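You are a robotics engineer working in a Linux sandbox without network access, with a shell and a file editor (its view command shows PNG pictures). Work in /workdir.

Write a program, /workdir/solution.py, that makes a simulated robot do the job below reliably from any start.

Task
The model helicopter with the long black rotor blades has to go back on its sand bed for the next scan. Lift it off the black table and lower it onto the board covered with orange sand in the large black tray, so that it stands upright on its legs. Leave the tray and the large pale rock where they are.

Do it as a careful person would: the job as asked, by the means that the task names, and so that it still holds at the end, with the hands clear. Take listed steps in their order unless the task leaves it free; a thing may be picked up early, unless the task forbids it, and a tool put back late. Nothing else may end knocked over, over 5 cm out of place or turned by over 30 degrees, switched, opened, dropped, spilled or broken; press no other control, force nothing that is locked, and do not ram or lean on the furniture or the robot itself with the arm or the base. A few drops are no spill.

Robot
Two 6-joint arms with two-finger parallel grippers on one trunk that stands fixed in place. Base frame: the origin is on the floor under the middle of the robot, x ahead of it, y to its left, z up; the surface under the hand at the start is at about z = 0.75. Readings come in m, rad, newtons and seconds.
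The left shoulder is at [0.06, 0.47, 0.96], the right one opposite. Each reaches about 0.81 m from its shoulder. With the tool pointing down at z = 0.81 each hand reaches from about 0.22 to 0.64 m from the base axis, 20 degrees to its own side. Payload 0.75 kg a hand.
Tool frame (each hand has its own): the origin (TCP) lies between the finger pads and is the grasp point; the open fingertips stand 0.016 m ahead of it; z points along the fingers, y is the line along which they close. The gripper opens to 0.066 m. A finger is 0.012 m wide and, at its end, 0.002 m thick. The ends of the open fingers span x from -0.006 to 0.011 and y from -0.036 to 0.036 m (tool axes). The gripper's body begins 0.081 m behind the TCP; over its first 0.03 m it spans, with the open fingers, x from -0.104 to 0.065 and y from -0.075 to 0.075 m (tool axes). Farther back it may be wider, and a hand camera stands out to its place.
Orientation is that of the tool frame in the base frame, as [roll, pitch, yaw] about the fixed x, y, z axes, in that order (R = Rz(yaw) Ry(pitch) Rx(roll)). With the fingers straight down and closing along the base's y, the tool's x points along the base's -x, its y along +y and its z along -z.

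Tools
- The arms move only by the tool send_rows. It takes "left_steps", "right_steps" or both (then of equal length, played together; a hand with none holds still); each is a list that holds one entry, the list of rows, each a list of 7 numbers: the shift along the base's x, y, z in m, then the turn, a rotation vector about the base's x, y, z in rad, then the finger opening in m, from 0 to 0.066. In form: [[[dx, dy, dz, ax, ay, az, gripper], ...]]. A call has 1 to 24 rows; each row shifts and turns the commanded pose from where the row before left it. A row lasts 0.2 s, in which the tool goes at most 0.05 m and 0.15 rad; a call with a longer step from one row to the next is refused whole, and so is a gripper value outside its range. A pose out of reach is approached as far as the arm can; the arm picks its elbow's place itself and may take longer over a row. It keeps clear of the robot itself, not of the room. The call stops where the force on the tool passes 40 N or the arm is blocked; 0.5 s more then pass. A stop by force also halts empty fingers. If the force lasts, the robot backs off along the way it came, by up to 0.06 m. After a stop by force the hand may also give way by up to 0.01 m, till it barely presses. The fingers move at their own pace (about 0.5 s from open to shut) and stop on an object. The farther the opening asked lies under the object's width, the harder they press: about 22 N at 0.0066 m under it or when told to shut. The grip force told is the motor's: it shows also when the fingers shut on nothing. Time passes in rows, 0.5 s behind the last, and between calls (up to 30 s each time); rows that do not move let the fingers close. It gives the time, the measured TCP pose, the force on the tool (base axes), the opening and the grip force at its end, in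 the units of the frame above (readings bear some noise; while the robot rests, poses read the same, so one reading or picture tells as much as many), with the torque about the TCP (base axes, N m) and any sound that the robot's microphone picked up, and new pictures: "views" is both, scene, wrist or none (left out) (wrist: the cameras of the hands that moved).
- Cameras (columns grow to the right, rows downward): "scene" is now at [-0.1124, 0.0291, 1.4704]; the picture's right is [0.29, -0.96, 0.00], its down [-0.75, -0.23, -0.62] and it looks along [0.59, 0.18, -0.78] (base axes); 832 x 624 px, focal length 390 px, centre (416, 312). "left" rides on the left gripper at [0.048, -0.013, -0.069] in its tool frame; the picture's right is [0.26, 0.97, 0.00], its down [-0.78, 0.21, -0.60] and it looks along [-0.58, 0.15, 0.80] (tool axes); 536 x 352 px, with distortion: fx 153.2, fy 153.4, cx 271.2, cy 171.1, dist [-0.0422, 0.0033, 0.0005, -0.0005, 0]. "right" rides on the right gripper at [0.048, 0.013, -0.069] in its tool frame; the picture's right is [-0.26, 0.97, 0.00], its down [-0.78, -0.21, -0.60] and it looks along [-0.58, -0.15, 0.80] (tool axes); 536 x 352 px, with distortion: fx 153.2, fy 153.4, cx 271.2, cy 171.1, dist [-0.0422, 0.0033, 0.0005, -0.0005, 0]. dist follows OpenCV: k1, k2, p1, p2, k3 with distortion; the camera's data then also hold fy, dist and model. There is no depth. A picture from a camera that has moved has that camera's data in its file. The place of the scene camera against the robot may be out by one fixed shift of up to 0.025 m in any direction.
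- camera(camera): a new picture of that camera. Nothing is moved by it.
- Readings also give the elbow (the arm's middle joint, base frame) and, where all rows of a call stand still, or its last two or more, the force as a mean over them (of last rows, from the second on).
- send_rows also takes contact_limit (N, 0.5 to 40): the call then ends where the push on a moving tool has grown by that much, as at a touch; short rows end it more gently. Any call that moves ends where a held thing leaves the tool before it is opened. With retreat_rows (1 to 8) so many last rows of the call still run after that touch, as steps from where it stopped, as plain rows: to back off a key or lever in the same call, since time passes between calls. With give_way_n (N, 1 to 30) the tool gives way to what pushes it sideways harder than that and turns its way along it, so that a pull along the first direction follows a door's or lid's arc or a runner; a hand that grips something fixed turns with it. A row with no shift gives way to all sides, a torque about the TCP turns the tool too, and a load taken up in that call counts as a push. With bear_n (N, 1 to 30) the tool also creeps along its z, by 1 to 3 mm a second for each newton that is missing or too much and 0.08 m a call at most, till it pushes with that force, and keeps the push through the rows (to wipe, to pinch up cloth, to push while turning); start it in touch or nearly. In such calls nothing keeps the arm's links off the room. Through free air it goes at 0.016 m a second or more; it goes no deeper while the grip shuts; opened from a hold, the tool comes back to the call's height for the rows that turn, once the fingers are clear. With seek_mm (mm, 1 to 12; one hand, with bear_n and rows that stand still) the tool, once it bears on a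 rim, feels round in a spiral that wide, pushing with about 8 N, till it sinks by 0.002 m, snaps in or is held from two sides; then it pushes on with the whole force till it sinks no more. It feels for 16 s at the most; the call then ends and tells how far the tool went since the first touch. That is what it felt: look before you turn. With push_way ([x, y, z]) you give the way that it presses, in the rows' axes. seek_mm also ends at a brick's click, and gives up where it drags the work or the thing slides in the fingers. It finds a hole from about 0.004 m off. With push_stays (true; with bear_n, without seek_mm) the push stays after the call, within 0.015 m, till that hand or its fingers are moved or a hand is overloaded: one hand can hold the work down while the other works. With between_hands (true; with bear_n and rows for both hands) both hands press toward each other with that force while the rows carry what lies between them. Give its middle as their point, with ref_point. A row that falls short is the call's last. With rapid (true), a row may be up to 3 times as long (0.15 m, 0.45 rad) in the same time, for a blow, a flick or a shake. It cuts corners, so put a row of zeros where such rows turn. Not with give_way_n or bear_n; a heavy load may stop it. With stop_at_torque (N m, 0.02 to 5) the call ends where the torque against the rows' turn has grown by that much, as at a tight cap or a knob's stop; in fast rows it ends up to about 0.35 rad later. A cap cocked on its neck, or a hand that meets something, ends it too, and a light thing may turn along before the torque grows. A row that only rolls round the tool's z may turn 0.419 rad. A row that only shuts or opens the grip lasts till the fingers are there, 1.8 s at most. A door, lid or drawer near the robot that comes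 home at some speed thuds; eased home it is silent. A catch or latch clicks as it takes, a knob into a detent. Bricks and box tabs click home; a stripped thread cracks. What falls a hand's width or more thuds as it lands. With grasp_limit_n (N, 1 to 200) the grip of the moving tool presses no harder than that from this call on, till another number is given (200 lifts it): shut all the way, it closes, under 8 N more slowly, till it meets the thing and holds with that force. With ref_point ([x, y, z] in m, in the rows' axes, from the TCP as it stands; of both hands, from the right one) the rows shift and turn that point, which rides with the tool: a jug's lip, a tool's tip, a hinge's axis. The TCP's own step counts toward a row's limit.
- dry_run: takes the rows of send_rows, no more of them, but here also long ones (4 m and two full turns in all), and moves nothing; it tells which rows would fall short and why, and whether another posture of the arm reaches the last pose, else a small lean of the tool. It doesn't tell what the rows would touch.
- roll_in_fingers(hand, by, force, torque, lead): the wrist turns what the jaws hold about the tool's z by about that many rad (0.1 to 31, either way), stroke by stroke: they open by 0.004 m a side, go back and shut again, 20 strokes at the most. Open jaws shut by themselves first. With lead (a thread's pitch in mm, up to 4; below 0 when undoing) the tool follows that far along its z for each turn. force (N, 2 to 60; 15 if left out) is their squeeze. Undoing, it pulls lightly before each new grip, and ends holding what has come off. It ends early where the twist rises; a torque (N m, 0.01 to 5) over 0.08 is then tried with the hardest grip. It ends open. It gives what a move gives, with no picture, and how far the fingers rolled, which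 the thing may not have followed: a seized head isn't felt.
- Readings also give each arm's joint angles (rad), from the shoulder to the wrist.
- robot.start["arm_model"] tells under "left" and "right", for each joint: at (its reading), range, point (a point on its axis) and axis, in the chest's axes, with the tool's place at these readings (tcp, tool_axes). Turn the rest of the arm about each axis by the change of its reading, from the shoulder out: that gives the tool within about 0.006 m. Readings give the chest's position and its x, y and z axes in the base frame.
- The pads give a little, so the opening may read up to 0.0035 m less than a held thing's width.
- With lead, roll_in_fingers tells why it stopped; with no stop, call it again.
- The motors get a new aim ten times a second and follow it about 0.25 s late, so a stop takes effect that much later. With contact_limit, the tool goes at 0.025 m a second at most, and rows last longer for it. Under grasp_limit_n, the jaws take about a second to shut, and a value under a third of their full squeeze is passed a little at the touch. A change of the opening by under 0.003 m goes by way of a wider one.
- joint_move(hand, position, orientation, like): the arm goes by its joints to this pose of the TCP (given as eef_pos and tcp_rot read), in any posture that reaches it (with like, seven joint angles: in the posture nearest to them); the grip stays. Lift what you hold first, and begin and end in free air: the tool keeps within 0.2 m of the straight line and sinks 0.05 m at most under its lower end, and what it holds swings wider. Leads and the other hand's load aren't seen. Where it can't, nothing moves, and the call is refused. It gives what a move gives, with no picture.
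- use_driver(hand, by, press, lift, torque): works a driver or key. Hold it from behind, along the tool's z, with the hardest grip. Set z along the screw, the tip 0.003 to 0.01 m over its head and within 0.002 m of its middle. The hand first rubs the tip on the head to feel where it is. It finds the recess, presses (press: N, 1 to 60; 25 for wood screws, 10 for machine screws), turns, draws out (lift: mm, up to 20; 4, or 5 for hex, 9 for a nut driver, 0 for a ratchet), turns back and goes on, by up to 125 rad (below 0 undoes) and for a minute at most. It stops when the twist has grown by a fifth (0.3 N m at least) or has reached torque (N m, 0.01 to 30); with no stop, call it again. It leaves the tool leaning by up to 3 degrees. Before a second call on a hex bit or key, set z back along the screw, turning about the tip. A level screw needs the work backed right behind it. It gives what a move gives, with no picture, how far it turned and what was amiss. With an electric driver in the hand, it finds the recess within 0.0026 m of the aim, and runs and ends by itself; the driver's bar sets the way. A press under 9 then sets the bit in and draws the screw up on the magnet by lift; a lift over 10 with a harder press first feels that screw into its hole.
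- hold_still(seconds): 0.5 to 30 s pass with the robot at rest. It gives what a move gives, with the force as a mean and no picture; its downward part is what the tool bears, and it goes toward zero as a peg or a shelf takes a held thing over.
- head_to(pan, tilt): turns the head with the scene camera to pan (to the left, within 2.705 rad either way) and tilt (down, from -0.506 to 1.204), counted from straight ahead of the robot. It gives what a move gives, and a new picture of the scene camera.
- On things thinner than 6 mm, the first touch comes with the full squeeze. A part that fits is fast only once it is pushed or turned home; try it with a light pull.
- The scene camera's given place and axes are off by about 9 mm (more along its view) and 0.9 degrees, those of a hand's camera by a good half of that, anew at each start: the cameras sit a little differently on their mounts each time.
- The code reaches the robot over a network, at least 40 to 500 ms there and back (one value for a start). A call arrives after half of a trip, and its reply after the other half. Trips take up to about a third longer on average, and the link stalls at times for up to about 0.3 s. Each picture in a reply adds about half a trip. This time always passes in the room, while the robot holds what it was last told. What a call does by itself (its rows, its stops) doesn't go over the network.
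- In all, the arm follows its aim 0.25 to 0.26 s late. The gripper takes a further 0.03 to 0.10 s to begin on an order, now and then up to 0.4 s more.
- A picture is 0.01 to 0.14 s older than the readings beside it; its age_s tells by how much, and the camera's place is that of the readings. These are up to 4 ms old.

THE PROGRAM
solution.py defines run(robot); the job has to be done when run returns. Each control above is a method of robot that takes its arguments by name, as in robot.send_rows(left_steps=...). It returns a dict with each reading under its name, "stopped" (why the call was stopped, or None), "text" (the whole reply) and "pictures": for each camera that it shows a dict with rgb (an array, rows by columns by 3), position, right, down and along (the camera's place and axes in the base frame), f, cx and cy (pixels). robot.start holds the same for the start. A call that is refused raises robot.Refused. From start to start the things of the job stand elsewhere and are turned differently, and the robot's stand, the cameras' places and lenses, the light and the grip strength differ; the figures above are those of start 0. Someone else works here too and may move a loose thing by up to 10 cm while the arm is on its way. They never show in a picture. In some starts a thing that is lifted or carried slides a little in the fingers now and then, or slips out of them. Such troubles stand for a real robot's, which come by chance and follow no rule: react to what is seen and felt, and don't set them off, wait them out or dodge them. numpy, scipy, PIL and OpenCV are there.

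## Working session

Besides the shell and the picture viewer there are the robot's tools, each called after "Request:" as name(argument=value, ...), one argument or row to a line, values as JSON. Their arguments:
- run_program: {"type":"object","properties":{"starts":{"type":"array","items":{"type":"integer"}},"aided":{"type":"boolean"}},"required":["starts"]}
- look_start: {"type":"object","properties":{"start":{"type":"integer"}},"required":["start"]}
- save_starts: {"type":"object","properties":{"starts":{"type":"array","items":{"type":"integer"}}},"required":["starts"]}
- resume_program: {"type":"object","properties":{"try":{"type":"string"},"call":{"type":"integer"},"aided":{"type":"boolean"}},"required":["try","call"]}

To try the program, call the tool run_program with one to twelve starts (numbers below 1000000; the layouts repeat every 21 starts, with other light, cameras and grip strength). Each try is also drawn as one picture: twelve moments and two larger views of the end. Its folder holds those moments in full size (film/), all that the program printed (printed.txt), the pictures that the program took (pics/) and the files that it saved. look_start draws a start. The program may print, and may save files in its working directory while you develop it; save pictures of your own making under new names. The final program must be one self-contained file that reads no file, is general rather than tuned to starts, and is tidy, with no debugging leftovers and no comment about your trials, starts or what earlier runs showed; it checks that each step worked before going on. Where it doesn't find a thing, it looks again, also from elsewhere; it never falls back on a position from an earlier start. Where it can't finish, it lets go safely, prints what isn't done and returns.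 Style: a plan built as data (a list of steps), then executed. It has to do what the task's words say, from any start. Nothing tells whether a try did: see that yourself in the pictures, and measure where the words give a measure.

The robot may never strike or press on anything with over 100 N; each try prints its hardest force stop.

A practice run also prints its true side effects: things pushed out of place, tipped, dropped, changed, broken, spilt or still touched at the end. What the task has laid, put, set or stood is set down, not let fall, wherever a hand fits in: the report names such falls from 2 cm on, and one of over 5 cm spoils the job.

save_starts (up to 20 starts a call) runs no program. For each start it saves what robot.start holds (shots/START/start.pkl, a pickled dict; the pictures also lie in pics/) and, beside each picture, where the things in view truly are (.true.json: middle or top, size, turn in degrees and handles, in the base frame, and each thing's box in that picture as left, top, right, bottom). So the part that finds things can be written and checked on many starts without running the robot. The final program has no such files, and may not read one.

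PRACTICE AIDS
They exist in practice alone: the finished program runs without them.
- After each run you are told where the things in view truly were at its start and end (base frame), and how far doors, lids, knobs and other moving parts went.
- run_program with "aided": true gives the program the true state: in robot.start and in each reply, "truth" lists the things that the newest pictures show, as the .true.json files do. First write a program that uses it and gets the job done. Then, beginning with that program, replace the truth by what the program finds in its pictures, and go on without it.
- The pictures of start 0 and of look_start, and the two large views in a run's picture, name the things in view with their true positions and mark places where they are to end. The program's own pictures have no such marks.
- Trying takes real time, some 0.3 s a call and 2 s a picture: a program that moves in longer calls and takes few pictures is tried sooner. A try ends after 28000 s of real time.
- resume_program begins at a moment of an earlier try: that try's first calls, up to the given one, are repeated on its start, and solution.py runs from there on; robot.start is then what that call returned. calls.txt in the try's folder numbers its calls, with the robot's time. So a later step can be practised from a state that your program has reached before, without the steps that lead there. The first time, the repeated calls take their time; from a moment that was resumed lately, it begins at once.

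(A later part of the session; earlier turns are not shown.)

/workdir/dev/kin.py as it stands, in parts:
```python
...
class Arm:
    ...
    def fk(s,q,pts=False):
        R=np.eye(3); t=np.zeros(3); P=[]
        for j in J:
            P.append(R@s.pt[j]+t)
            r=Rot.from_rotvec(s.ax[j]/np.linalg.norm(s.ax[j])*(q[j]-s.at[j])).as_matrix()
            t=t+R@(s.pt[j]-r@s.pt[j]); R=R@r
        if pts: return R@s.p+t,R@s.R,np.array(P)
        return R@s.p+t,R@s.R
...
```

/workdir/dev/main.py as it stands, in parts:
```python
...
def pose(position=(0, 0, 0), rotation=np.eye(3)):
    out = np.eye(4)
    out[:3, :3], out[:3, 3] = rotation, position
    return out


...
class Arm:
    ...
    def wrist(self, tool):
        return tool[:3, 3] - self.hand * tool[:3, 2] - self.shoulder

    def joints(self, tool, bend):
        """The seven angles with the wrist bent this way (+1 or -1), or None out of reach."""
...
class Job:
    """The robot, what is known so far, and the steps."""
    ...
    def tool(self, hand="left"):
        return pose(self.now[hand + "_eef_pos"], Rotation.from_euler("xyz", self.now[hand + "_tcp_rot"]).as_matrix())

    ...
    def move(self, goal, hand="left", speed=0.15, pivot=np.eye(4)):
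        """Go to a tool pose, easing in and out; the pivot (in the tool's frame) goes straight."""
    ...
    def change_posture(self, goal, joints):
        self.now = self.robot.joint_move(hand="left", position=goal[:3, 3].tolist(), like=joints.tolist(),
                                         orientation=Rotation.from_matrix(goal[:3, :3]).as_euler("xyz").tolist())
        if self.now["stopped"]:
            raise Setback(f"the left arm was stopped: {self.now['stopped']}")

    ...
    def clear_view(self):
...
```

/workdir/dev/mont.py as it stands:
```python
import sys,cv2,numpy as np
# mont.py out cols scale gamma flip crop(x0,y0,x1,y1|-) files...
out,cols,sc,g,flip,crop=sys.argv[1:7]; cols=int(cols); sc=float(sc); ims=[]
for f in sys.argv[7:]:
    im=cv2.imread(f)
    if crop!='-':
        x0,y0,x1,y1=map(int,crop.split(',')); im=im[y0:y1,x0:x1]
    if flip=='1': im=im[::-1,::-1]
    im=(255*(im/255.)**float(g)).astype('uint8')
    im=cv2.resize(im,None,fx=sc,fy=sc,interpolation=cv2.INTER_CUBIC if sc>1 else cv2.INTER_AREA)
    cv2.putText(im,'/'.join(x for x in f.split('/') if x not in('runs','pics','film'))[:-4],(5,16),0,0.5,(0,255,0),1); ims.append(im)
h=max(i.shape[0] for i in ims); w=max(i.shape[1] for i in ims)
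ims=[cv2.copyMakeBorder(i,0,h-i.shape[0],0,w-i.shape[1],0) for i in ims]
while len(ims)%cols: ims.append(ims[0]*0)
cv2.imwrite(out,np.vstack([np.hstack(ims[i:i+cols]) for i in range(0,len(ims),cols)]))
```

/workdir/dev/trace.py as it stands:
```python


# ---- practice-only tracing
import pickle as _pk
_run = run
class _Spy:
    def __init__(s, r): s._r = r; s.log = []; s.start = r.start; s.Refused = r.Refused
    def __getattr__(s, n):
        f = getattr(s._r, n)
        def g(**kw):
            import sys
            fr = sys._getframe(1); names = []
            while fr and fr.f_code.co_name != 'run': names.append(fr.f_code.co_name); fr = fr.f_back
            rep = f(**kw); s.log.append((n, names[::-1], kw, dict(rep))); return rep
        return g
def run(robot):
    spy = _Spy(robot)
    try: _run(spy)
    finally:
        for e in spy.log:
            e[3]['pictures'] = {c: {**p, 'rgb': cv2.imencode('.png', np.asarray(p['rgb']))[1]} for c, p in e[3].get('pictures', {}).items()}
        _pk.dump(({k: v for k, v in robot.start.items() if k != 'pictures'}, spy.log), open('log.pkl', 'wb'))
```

View /workdir/runs/004_start2/film.png

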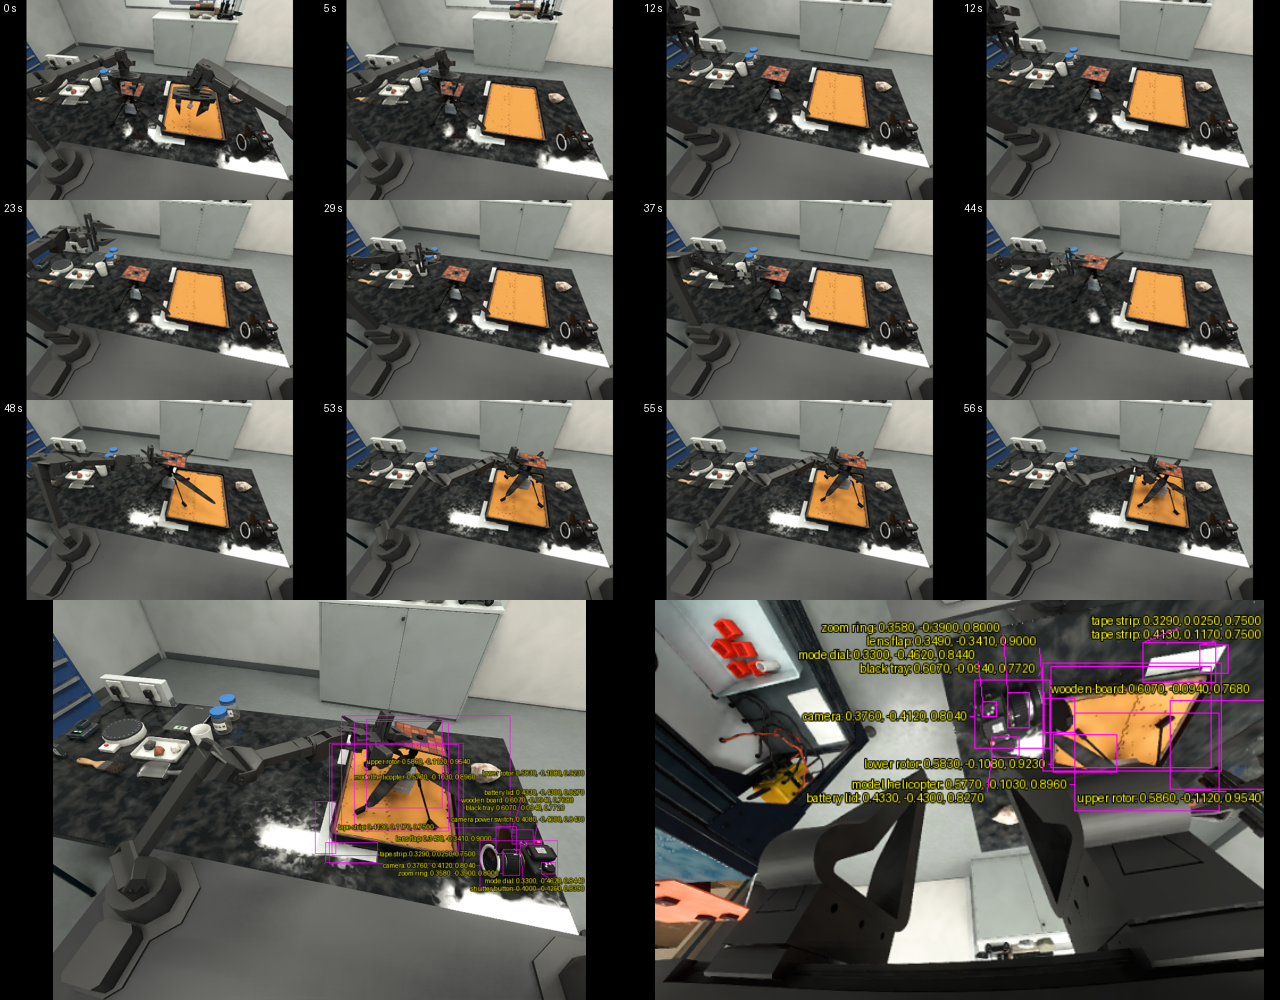

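```bash
cd /workdir; cat > dev/tau.py <<'E'
import sys; sys.path.insert(0,'dev')
from kin import *
np.set_printoptions(precision=2,suppress=True,linewidth=200)
st,log=pickle.load(open(sys.argv[1]+'/log.pkl','rb')); A=Arm(st,'left'); q0=None
a=int(sys.argv[2]) if len(sys.argv)>2 else 0
for i,(n,names,kw,r) in enumerate(log,1):
    if 'left_eef_pos' not in r or 'right_steps' in kw: continue
    q=np.array(r['left_joint angles']); p,R=A.fk(q); Jm=[]
    for j in J:
        d=q.copy(); d[j]+=1e-5; p2,R2=A.fk(d); Jm.append(np.r_[p2-p,Rot.from_matrix(R2@R.T).as_rotvec()]/1e-5)
    w=np.r_[r['left_ft_force'],r['left_wrist_torque']]
    if i>=a: print(i,names[0],'q',q[J],'dq',(q-q0)[J] if q0 is not None else '','tau',np.array(Jm)@w,'|F| %.0f'%np.linalg.norm(w[:3]))
    q0=q
E
python3 dev/tau.py runs/004_start2; P=runs/004_start2/pics; python3 dev/mont.py pics/m.png 3 1.15 0.6 0 - $P/014_left.png $P/016_left.png $P/020_left.png $P/024_left.png $P/027_left.png $P/037_left.png
```

```text
3 clear_view q [0.54 0.3  0.66 0.   2.17 0.54] dq  tau [ 0.05  3.14  5.17 -0.05  2.19  0.05] |F| 36
4 clear_view q [-0.37 -0.21  1.32 -0.01  2.06 -0.37] dq [-0.91 -0.51  0.66 -0.01 -0.11 -0.91] tau [ 0.09 -0.05 -3.62  0.02 -2.44  0.08] |F| 15
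5 clear_view q [-0.37 -0.21  1.32 -0.01  2.06 -0.38] dq [-0. -0.  0.  0.  0. -0.] tau [ 0.27  0.53 -2.44  0.12 -2.06  0.05] |F| 12
8 line_up q [-0.23 -0.11  1.79 -1.68 -1.36  0.01] dq [ 0.14  0.1   0.47 -1.68 -3.42  0.38] tau [ 3.01 -1.23  2.29 -1.25 -2.02  0.  ] |F| 13
9 line_up q [-0.24 -0.08  1.9  -1.63 -1.36 -0.17] dq [-0.01  0.03  0.1   0.05  0.   -0.18] tau [-0.06 -1.5  -1.91  0.94  0.25 -0.01] |F| 6
10 line_up q [-0.24 -0.07  1.91 -1.63 -1.36 -0.17] dq [ 0.    0.    0.01  0.   -0.   -0.  ] tau [-0.28 -1.6  -1.8   1.05  0.2   0.01] |F| 5
12 line_up q [-0.24  0.01  2.07 -1.62 -1.37 -0.43] dq [ 0.    0.08  0.16  0.01 -0.   -0.26] tau [-0.59 -1.76 -1.78  0.93 -0.14  0.02] |F| 6
15 line_up q [-0.3   0.02  2.07 -1.63 -1.43 -0.43] dq [-0.06  0.01  0.   -0.01 -0.07 -0.  ] tau [ 0.74 -1.3  -0.52  0.34 -0.37  0.02] |F| 4
16 line_up q [-0.35  0.23  2.21 -1.62 -1.46 -0.78] dq [-0.05  0.2   0.14  0.01 -0.02 -0.35] tau [-0.41 -1.54 -1.49  0.86 -0.17  0.04] |F| 5
19 pinch q [-0.14  0.27  2.2  -1.46 -1.31 -0.8 ] dq [ 0.21  0.04 -0.01  0.17  0.15 -0.02] tau [ 1.79 -1.55  2.1  -1.37 -2.15 -0.03] |F| 12
20 pinch q [-0.13  0.27  2.18 -1.45 -1.31 -0.8 ] dq [ 0.01  0.01 -0.02  0.    0.    0.  ] tau [ 1.87 -1.46  2.14 -1.39 -1.91 -0.05] |F| 12
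23 pinch q [-0.13  0.27  2.17 -1.44 -1.31 -0.8 ] dq [ 0.   -0.01 -0.01  0.02 -0.   -0.  ] tau [-0.21 -2.25 -1.2   0.35 -1.32 -0.05] |F| 6
25 lift q [-0.13  0.12  2.11 -1.52 -1.28 -0.53] dq [ 0.   -0.14 -0.07 -0.09  0.03  0.27] tau [-0.49  5.    3.41 -1.78  1.53 -0.08] |F| 13
26 lift q [-0.13  0.08  2.1  -1.51 -1.28 -0.53] dq [ 0.   -0.04 -0.01  0.01 -0.    0.01] tau [-0.05  4.75  3.35 -1.99  1.92 -0.04] |F| 12
29 carry q [ 0.41  0.29  1.75 -1.25 -0.82 -0.53] dq [ 0.54  0.21 -0.35  0.26  0.46 -0.  ] tau [ 1.25  0.7   4.39 -1.44 -1.31  0.05] |F| 17
32 carry q [ 0.72  0.9   0.74 -1.72 -0.47  0.15] dq [ 0.31  0.61 -1.01 -0.47  0.35  0.68] tau [ 2.41 -1.42  1.88 -0.2  -2.57  0.09] |F| 26
37 aim q [ 0.73  0.88  0.9  -1.57 -0.46 -0.04] dq [ 0.01 -0.02  0.16  0.15  0.01 -0.19] tau [ 2.77 -1.53  1.75 -0.25 -2.12  0.01] |F| 22
```

View /workdir/pics/m.png

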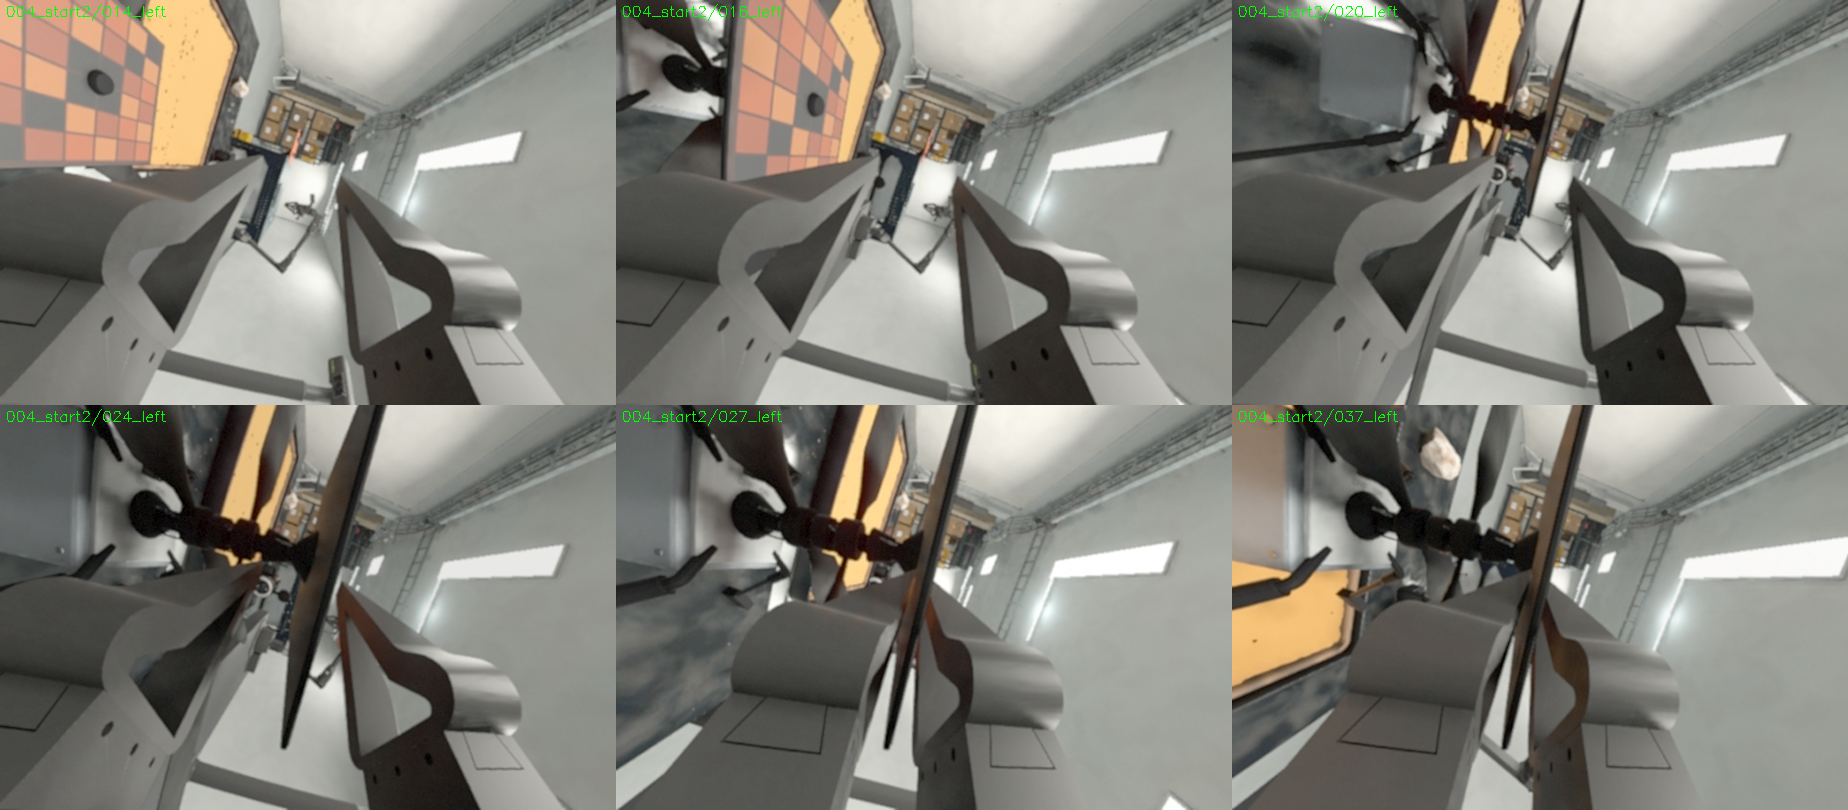

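```bash
cd /workdir; cat > dev/ex3.py <<'E'

def run(robot):
    job=Job(robot); job.clear_view(); arm=job.arm
    def tool_at(d,heading,z):
        h=np.radians(heading); zax=np.array([np.cos(h),np.sin(h),0]); up=np.array([0,0,1.])
        a=np.radians(-44); rho=np.sqrt(d*d-(z-0.96)**2)
        W=arm.shoulder+np.array([rho*np.cos(a),rho*np.sin(a),z-0.96])
        return pose(W+0.2*zax,np.c_[np.cross(up,zax),up,zax])
    def go(tag,g,**k):
        try: job.move(g,**k); s=''
        except Setback as e: s='STOP '+str(e)[28:150]
        F=np.array(job.now['left_ft_force']); t=job.tool()
        print(tag,'d %.3f'%np.linalg.norm(arm.wrist(t)),'err',np.round((t[:3,3]-g[:3,3])*1e3),'F',F,round(np.linalg.norm(F)),s)
    for bend in (-1,1):
        g=tool_at(0.5,-70,1.22); job.change_posture(g,arm.joints(g,bend))
        go('in',tool_at(0.5,-70,1.06))
        for d in (0.53,0.55,0.565,0.58):
            go(f'{bend} {d} out ',tool_at(d,-70,1.06),speed=0.08)
            go(f'{bend} {d} down',tool_at(d,-70,1.0),speed=0.04)
            go(f'{bend} {d} back',job.tool()@pose((0,0,-0.07)),speed=0.04)
            go(f'{bend} {d} up  ',tool_at(0.49,-70,1.06),speed=0.08)
        go('up',tool_at(0.5,-70,1.22))
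E
cat dev/main.py dev/ex3.py dev/trace.py > solution.py
```

```text
(no output)
```

Request:
run_program(
  starts=[2,7],
  aided=true,
)

```text
start 2: the program ran to its end; ended at 101 s after 43 calls; force stops 0; side effects: none; picture: runs/005_start2/film.png
truly, at the start (base frame, m): model helicopter middle [0.489, 0.311, 0.869], turned -89.0 degrees; sandy wooden board top [0.607, -0.094, 0.767], turned -91.0 degrees; upper rotor middle [0.498, 0.304, 0.927], turned to 0.0 degrees (shut 0.0, open 360.0); lower rotor middle [0.494, 0.307, 0.897], turned to -0.0 degrees (shut 0.0, open 360.0); tape strip middle [0.329, 0.025, 0.75], turned -90.0 degrees; tape strip middle [0.413, 0.117, 0.75], turned 0.0 degrees; lens flap middle [0.349, -0.341, 0.9], turned to 170.0 degrees (shut 0.0, open 170.0)
truly, at the end (base frame, m): model helicopter middle [0.489, 0.311, 0.869], turned -89.0 degrees; sandy wooden board top [0.607, -0.094, 0.767], turned -91.0 degrees; mode dial middle [0.33, -0.462, 0.844], turned to 0.0 degrees (shut 0.0, open 120.0); lens flap middle [0.349, -0.341, 0.9], turned to 170.0 degrees (shut 0.0, open 170.0); camera power switch middle [0.408, -0.46, 0.843], slid to 0.0 (shut 0.0, open 0.01); shutter button middle [0.4, -0.425, 0.839], slid to -0.0 (shut 0.0, open 0.002); battery lid middle [0.433, -0.43, 0.827], turned to -0.0 degrees (shut 0.0, open 110.0); camera middle [0.376, -0.412, 0.804], turned -170.0 degrees; zoom ring middle [0.358, -0.39, 0.8], turned to 0.0 degrees (shut 0.0, open 70.0); upper rotor middle [0.498, 0.304, 0.927], turned to 0.0 degrees (shut 0.0, open 360.0)
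truly, parts that move: upper rotor turns from 0 (shut) to 360 (open) degrees: 0 at the start, 0 to 0 on the way, 0 at the end; lower rotor turns from 0 (shut) to 360 (open) degrees: -0 at the start, -0 to -0 on the way, -0 at the end; lens flap turns from 0 (shut) to 170 (open) degrees: 170 at the start, 170 to 170 on the way, 170 at the end; mode dial turns from 0 (shut) to 120 (open) degrees: 0 at the start, 0 to 0 on the way, 0 at the end; camera power switch slides from 0 (shut) to 10 (open) mm: 0 at the start, 0 to 0 on the way, 0 at the end; shutter button slides from 0 (shut) to 2 (open) mm: -0 at the start, -0 to -0 on the way, -0 at the end; battery lid turns from 0 (shut) to 110 (open) degrees: -0 at the start, -0 to -0 on the way, -0 at the end; zoom ring turns from 0 (shut) to 70 (open) degrees: 0 at the start, 0 to 0 on the way, 0 at the end
in d 0.499 err [-2.  1. -2.] F [-10.8  11.9   2. ] 16 
-1 0.53 out  d 0.531 err [ 1. -0. -1.] F [-13.5  15.9   0.7] 21 
-1 0.53 down d 0.531 err [ 1. -1.  4.] F [-4.8  4.9  4.1] 8 
-1 0.53 back d 0.471 err [ -2.  -5. -23.] F [ 13.3 -12.1  -6. ] 19 
-1 0.53 up   d 0.489 err [ 3.  3. -6.] F [-0.6  1.5 -8.2] 8 
-1 0.55 out  d 0.550 err [-2.  3. 24.] F [-15.3  16.6  -0.8] 23 
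-1 0.55 down d 0.551 err [-0. -1. -0.] F [-12.7  11.2   3.8] 17 
-1 0.55 back d 0.490 err [ -1.  -3. -20.] F [ 14.  -13.8  -7.1] 21 
-1 0.55 up   d 0.491 err [ 4.  1. -5.] F [ 2.1 -1.6 -7.2] 8 
-1 0.565 out  d 0.566 err [-3.  2. 25.] F [-14.1  16.3   0.4] 22 
-1 0.565 down d 0.564 err [-2. -1.  3.] F [-1.5  0.9  3.6] 4 
-1 0.565 back d 0.504 err [  2.  -1. -26.] F [ 15.8 -14.9  -6.8] 23 
-1 0.565 up   d 0.494 err [ 5. -0.  3.] F [ 12.3 -11.4  -6.3] 18 
-1 0.58 out  d 0.577 err [-5.  4. 20.] F [-15.3  17.2   0.8] 23 
-1 0.58 down d 0.581 err [ 1. -1. -2.] F [-15.5  15.8   4.9] 23 
-1 0.58 back d 0.520 err [ -2.  -4. -22.] F [ 16.2 -14.7  -6.8] 23 
-1 0.58 up   d 0.494 err [ 5. -0.  5.] F [ 15.5 -14.   -4.3] 21 
up d 0.503 err [ 3. -3. -1.] F [ 0.5  0.4 -6.7] 7 
in d 0.491 err [-10.   8.  15.] F [-12.3  10.6   1.5] 16 
1 0.53 out  d 0.530 err [ 1.  0. -0.] F [-14.3  14.3   1.1] 20 
1 0.53 down d 0.531 err [3. 1. 3.] F [-1.   1.4  5.1] 5 
1 0.53 back d 0.470 err [ -1.  -4. -22.] F [ 14.4 -13.9  -6.3] 21 
1 0.53 up   d 0.490 err [ 3.  1. -6.] F [ 0.7  1.3 -7. ] 7 
1 0.55 out  d 0.551 err [-2.  3. 24.] F [-15.   15.7   0.3] 22 
1 0.55 down d 0.550 err [ 0.  0. -0.] F [-14.2  15.7   3.7] 21 
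1 0.55 back d 0.490 err [ -1.  -4. -21.] F [ 14.9 -14.7  -6.7] 22 
1 0.55 up   d 0.491 err [ 4.  2. -5.] F [ 1.7  0.6 -7.5] 8 
1 0.565 out  d 0.566 err [-2.  2. 25.] F [-15.1  17.6   0.4] 23 
1 0.565 down d 0.565 err [-1.  0.  7.] F [ 2.5 -1.9  3.3] 5 
1 0.565 back d 0.503 err [ -1.  -3. -28.] F [ 15.1 -14.1  -6.2] 22 
1 0.565 up   d 0.495 err [7. 0. 5.] F [ 13.6 -12.3  -5.6] 19 
1 0.58 out  d 0.578 err [-4.  2. 17.] F [-15.2  17.4   1.1] 23 
1 0.58 down d 0.578 err [-3. -0. -0.] F [-7.3  7.4  5.3] 12 
1 0.58 back d 0.517 err [ -0.  -2. -22.] F [ 15.7 -15.5  -6.9] 23 
1 0.58 up   d 0.495 err [ 6. -0.  6.] F [ 14.3 -12.9  -4.6] 20 
up d 0.504 err [ 3. -5. -2.] F [ 2.   0.  -7.1] 7

start 7: the program ran to its end; ended at 106 s after 43 calls; force stops 0; side effects: none; picture: runs/005_start7/film.png
truly, at the start (base frame, m): model helicopter middle [0.523, 0.401, 0.869], turned -111.0 degrees; sandy wooden board top [0.557, -0.044, 0.767], turned -91.0 degrees; upper rotor middle [0.529, 0.392, 0.927], turned to 0.0 degrees (shut 0.0, open 360.0); lower rotor middle [0.526, 0.395, 0.897], turned to -0.0 degrees (shut 0.0, open 360.0); rotor switch middle [0.549, 0.396, 0.869], slid to 0.0 (shut 0.0, open 0.012); tape strip middle [0.28, 0.074, 0.75], turned -90.0 degrees; lens flap middle [0.299, -0.291, 0.9], turned to 170.0 degrees (shut 0.0, open 170.0); tape strip middle [0.363, 0.167, 0.75], turned 0.0 degrees; wooden board middle [0.557, -0.044, 0.768], turned -91.0 degrees; black tray middle [0.557, -0.044, 0.772], turned -91.0 degrees; zoom ring middle [0.308, -0.34, 0.8], turned to 0.0 degrees (shut 0.0, open 70.0); shutter button middle [0.35, -0.375, 0.839], slid to -0.0 (shut 0.0, open 0.002); battery lid middle [0.382, -0.38, 0.827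], turned to -0.0 degrees (shut 0.0, open 110.0); battery lid latch middle [0.404, -0.369, 0.806], slid to 0.0 (shut 0.0, open 0.014); camera middle [0.326, -0.362, 0.804], turned -170.0 degrees; camera power switch middle [0.358, -0.411, 0.843], slid to 0.0 (shut 0.0, open 0.01)
truly, at the end (base frame, m): model helicopter middle [0.523, 0.401, 0.869], turned -111.0 degrees; sandy wooden board top [0.557, -0.044, 0.767], turned -91.0 degrees; mode dial middle [0.28, -0.412, 0.844], turned to 0.0 degrees (shut 0.0, open 120.0); camera power switch middle [0.358, -0.411, 0.843], slid to 0.0 (shut 0.0, open 0.01); lens flap middle [0.299, -0.291, 0.9], turned to 170.0 degrees (shut 0.0, open 170.0); shutter button middle [0.35, -0.375, 0.839], slid to -0.0 (shut 0.0, open 0.002); battery lid middle [0.382, -0.38, 0.827], turned to -0.0 degrees (shut 0.0, open 110.0); camera middle [0.326, -0.362, 0.804], turned -170.0 degrees; zoom ring middle [0.308, -0.34, 0.8], turned to 0.0 degrees (shut 0.0, open 70.0); battery lid latch middle [0.404, -0.369, 0.806], slid to 0.0 (shut 0.0, open 0.014)
truly, parts that move: upper rotor turns from 0 (shut) to 360 (open) degrees: 0 at the start, 0 to 0 on the way, 0 at the end; lower rotor turns from 0 (shut) to 360 (open) degrees: -0 at the start, -0 to -0 on the way, -0 at the end; rotor switch slides from 0 (shut) to 12 (open) mm: 0 at the start, 0 to 0 on the way, 0 at the end; lens flap turns from 0 (shut) to 170 (open) degrees: 170 at the start, 170 to 170 on the way, 170 at the end; zoom ring turns from 0 (shut) to 70 (open) degrees: 0 at the start, 0 to 0 on the way, 0 at the end; shutter button slides from 0 (shut) to 2 (open) mm: -0 at the start, -0 to -0 on the way, -0 at the end; battery lid turns from 0 (shut) to 110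 (open) degrees: -0 at the start, -0 to -0 on the way, -0 at the end; battery lid latch slides from 0 (shut) to 14 (open) mm: 0 at the start, 0 to 0 on the way, 0 at the end
in d 0.500 err [-1. -1. -3.] F [-10.9  10.5   2.8] 15 
-1 0.53 out  d 0.529 err [-2.  1.  1.] F [-13.2  13.7   1.9] 19 
-1 0.53 down d 0.530 err [-0.  0. -1.] F [-10.6  10.3   4.8] 16 
-1 0.53 back d 0.470 err [  1.  -4. -19.] F [ 13.3 -12.4  -7.4] 20 
-1 0.53 up   d 0.490 err [ 4.  3. -6.] F [ 0.4  1.1 -9.4] 9 
-1 0.55 out  d 0.551 err [-3.  1. 26.] F [-14.   16.1   0.8] 21 
-1 0.55 down d 0.549 err [-2. -0.  3.] F [-3.6  3.5  3.3] 6 
-1 0.55 back d 0.489 err [  0.  -3. -27.] F [ 15.2 -14.6  -7.3] 22 
-1 0.55 up   d 0.492 err [ 5.  2. -2.] F [ 0.4 -0.3 -8.5] 9 
-1 0.565 out  d 0.565 err [-4.  2. 25.] F [-14.5  16.9   0.2] 22 
-1 0.565 down d 0.565 err [0. 1. 3.] F [-6.9  8.   5.1] 12 
-1 0.565 back d 0.502 err [ -2.  -3. -26.] F [ 14.  -13.8  -6.8] 21 
-1 0.565 up   d 0.495 err [ 5. -2.  4.] F [ 12.7 -11.4  -4.7] 18 
-1 0.58 out  d 0.578 err [-4.  4. 20.] F [-14.9  17.4   1.1] 23 
-1 0.58 down d 0.580 err [ 1.  0. -1.] F [-11.6  12.3   5. ] 18 
-1 0.58 back d 0.519 err [ -1.  -4. -23.] F [ 16.5 -15.7  -6.5] 24 
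-1 0.58 up   d 0.495 err [5. 0. 5.] F [ 13.7 -14.   -4. ] 20 
up d 0.505 err [ 2. -6. -2.] F [ 3.  -1.5 -7.1] 8 
in d 0.498 err [-1.  2. -6.] F [-11.2  10.5   2.4] 16 
1 0.53 out  d 0.530 err [ 1.  0. -0.] F [-12.4  14.2   0.2] 19 
1 0.53 down d 0.531 err [-0. -1.  4.] F [-2.1  0.5  5.1] 6 
1 0.53 back d 0.469 err [ -1.  -2. -24.] F [ 12.8 -13.   -6.1] 19 
1 0.53 up   d 0.492 err [ 4.  1. -6.] F [ 0.4  0.6 -8.5] 9 
1 0.55 out  d 0.550 err [-3.  4. 26.] F [-13.3  16.2   1.2] 21 
1 0.55 down d 0.551 err [-1. -2. -0.] F [-14.4  13.8   5. ] 21 
1 0.55 back d 0.491 err [  1.  -3. -21.] F [ 14.5 -14.5  -6.8] 22 
1 0.55 up   d 0.492 err [ 3.  1. -2.] F [ 1.8  0.6 -8.3] 9 
1 0.565 out  d 0.563 err [-4.  3. 24.] F [-9.9 12.1  2. ] 16 
1 0.565 down d 0.565 err [-1. -0. -3.] F [-14.1  13.7   4.9] 20 
1 0.565 back d 0.506 err [  2.  -3. -22.] F [ 15.4 -14.8  -7.4] 23 
1 0.565 up   d 0.494 err [5. 1. 4.] F [ 14.7 -12.1  -5.5] 20 
1 0.58 out  d 0.577 err [-5.  4. 20.] F [-15.7  17.2   1. ] 23 
1 0.58 down d 0.581 err [ 1. -2. -1.] F [-14.3  15.7   5.3] 22 
1 0.58 back d 0.520 err [ -1.  -3. -24.] F [ 16.1 -16.1  -7.2] 24 
1 0.58 up   d 0.495 err [ 4. -2.  5.] F [ 15.8 -12.3  -4.6] 21 
up d 0.505 err [ 2. -5.  2.] F [ 1.2 -0.9 -6.3] 6
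```

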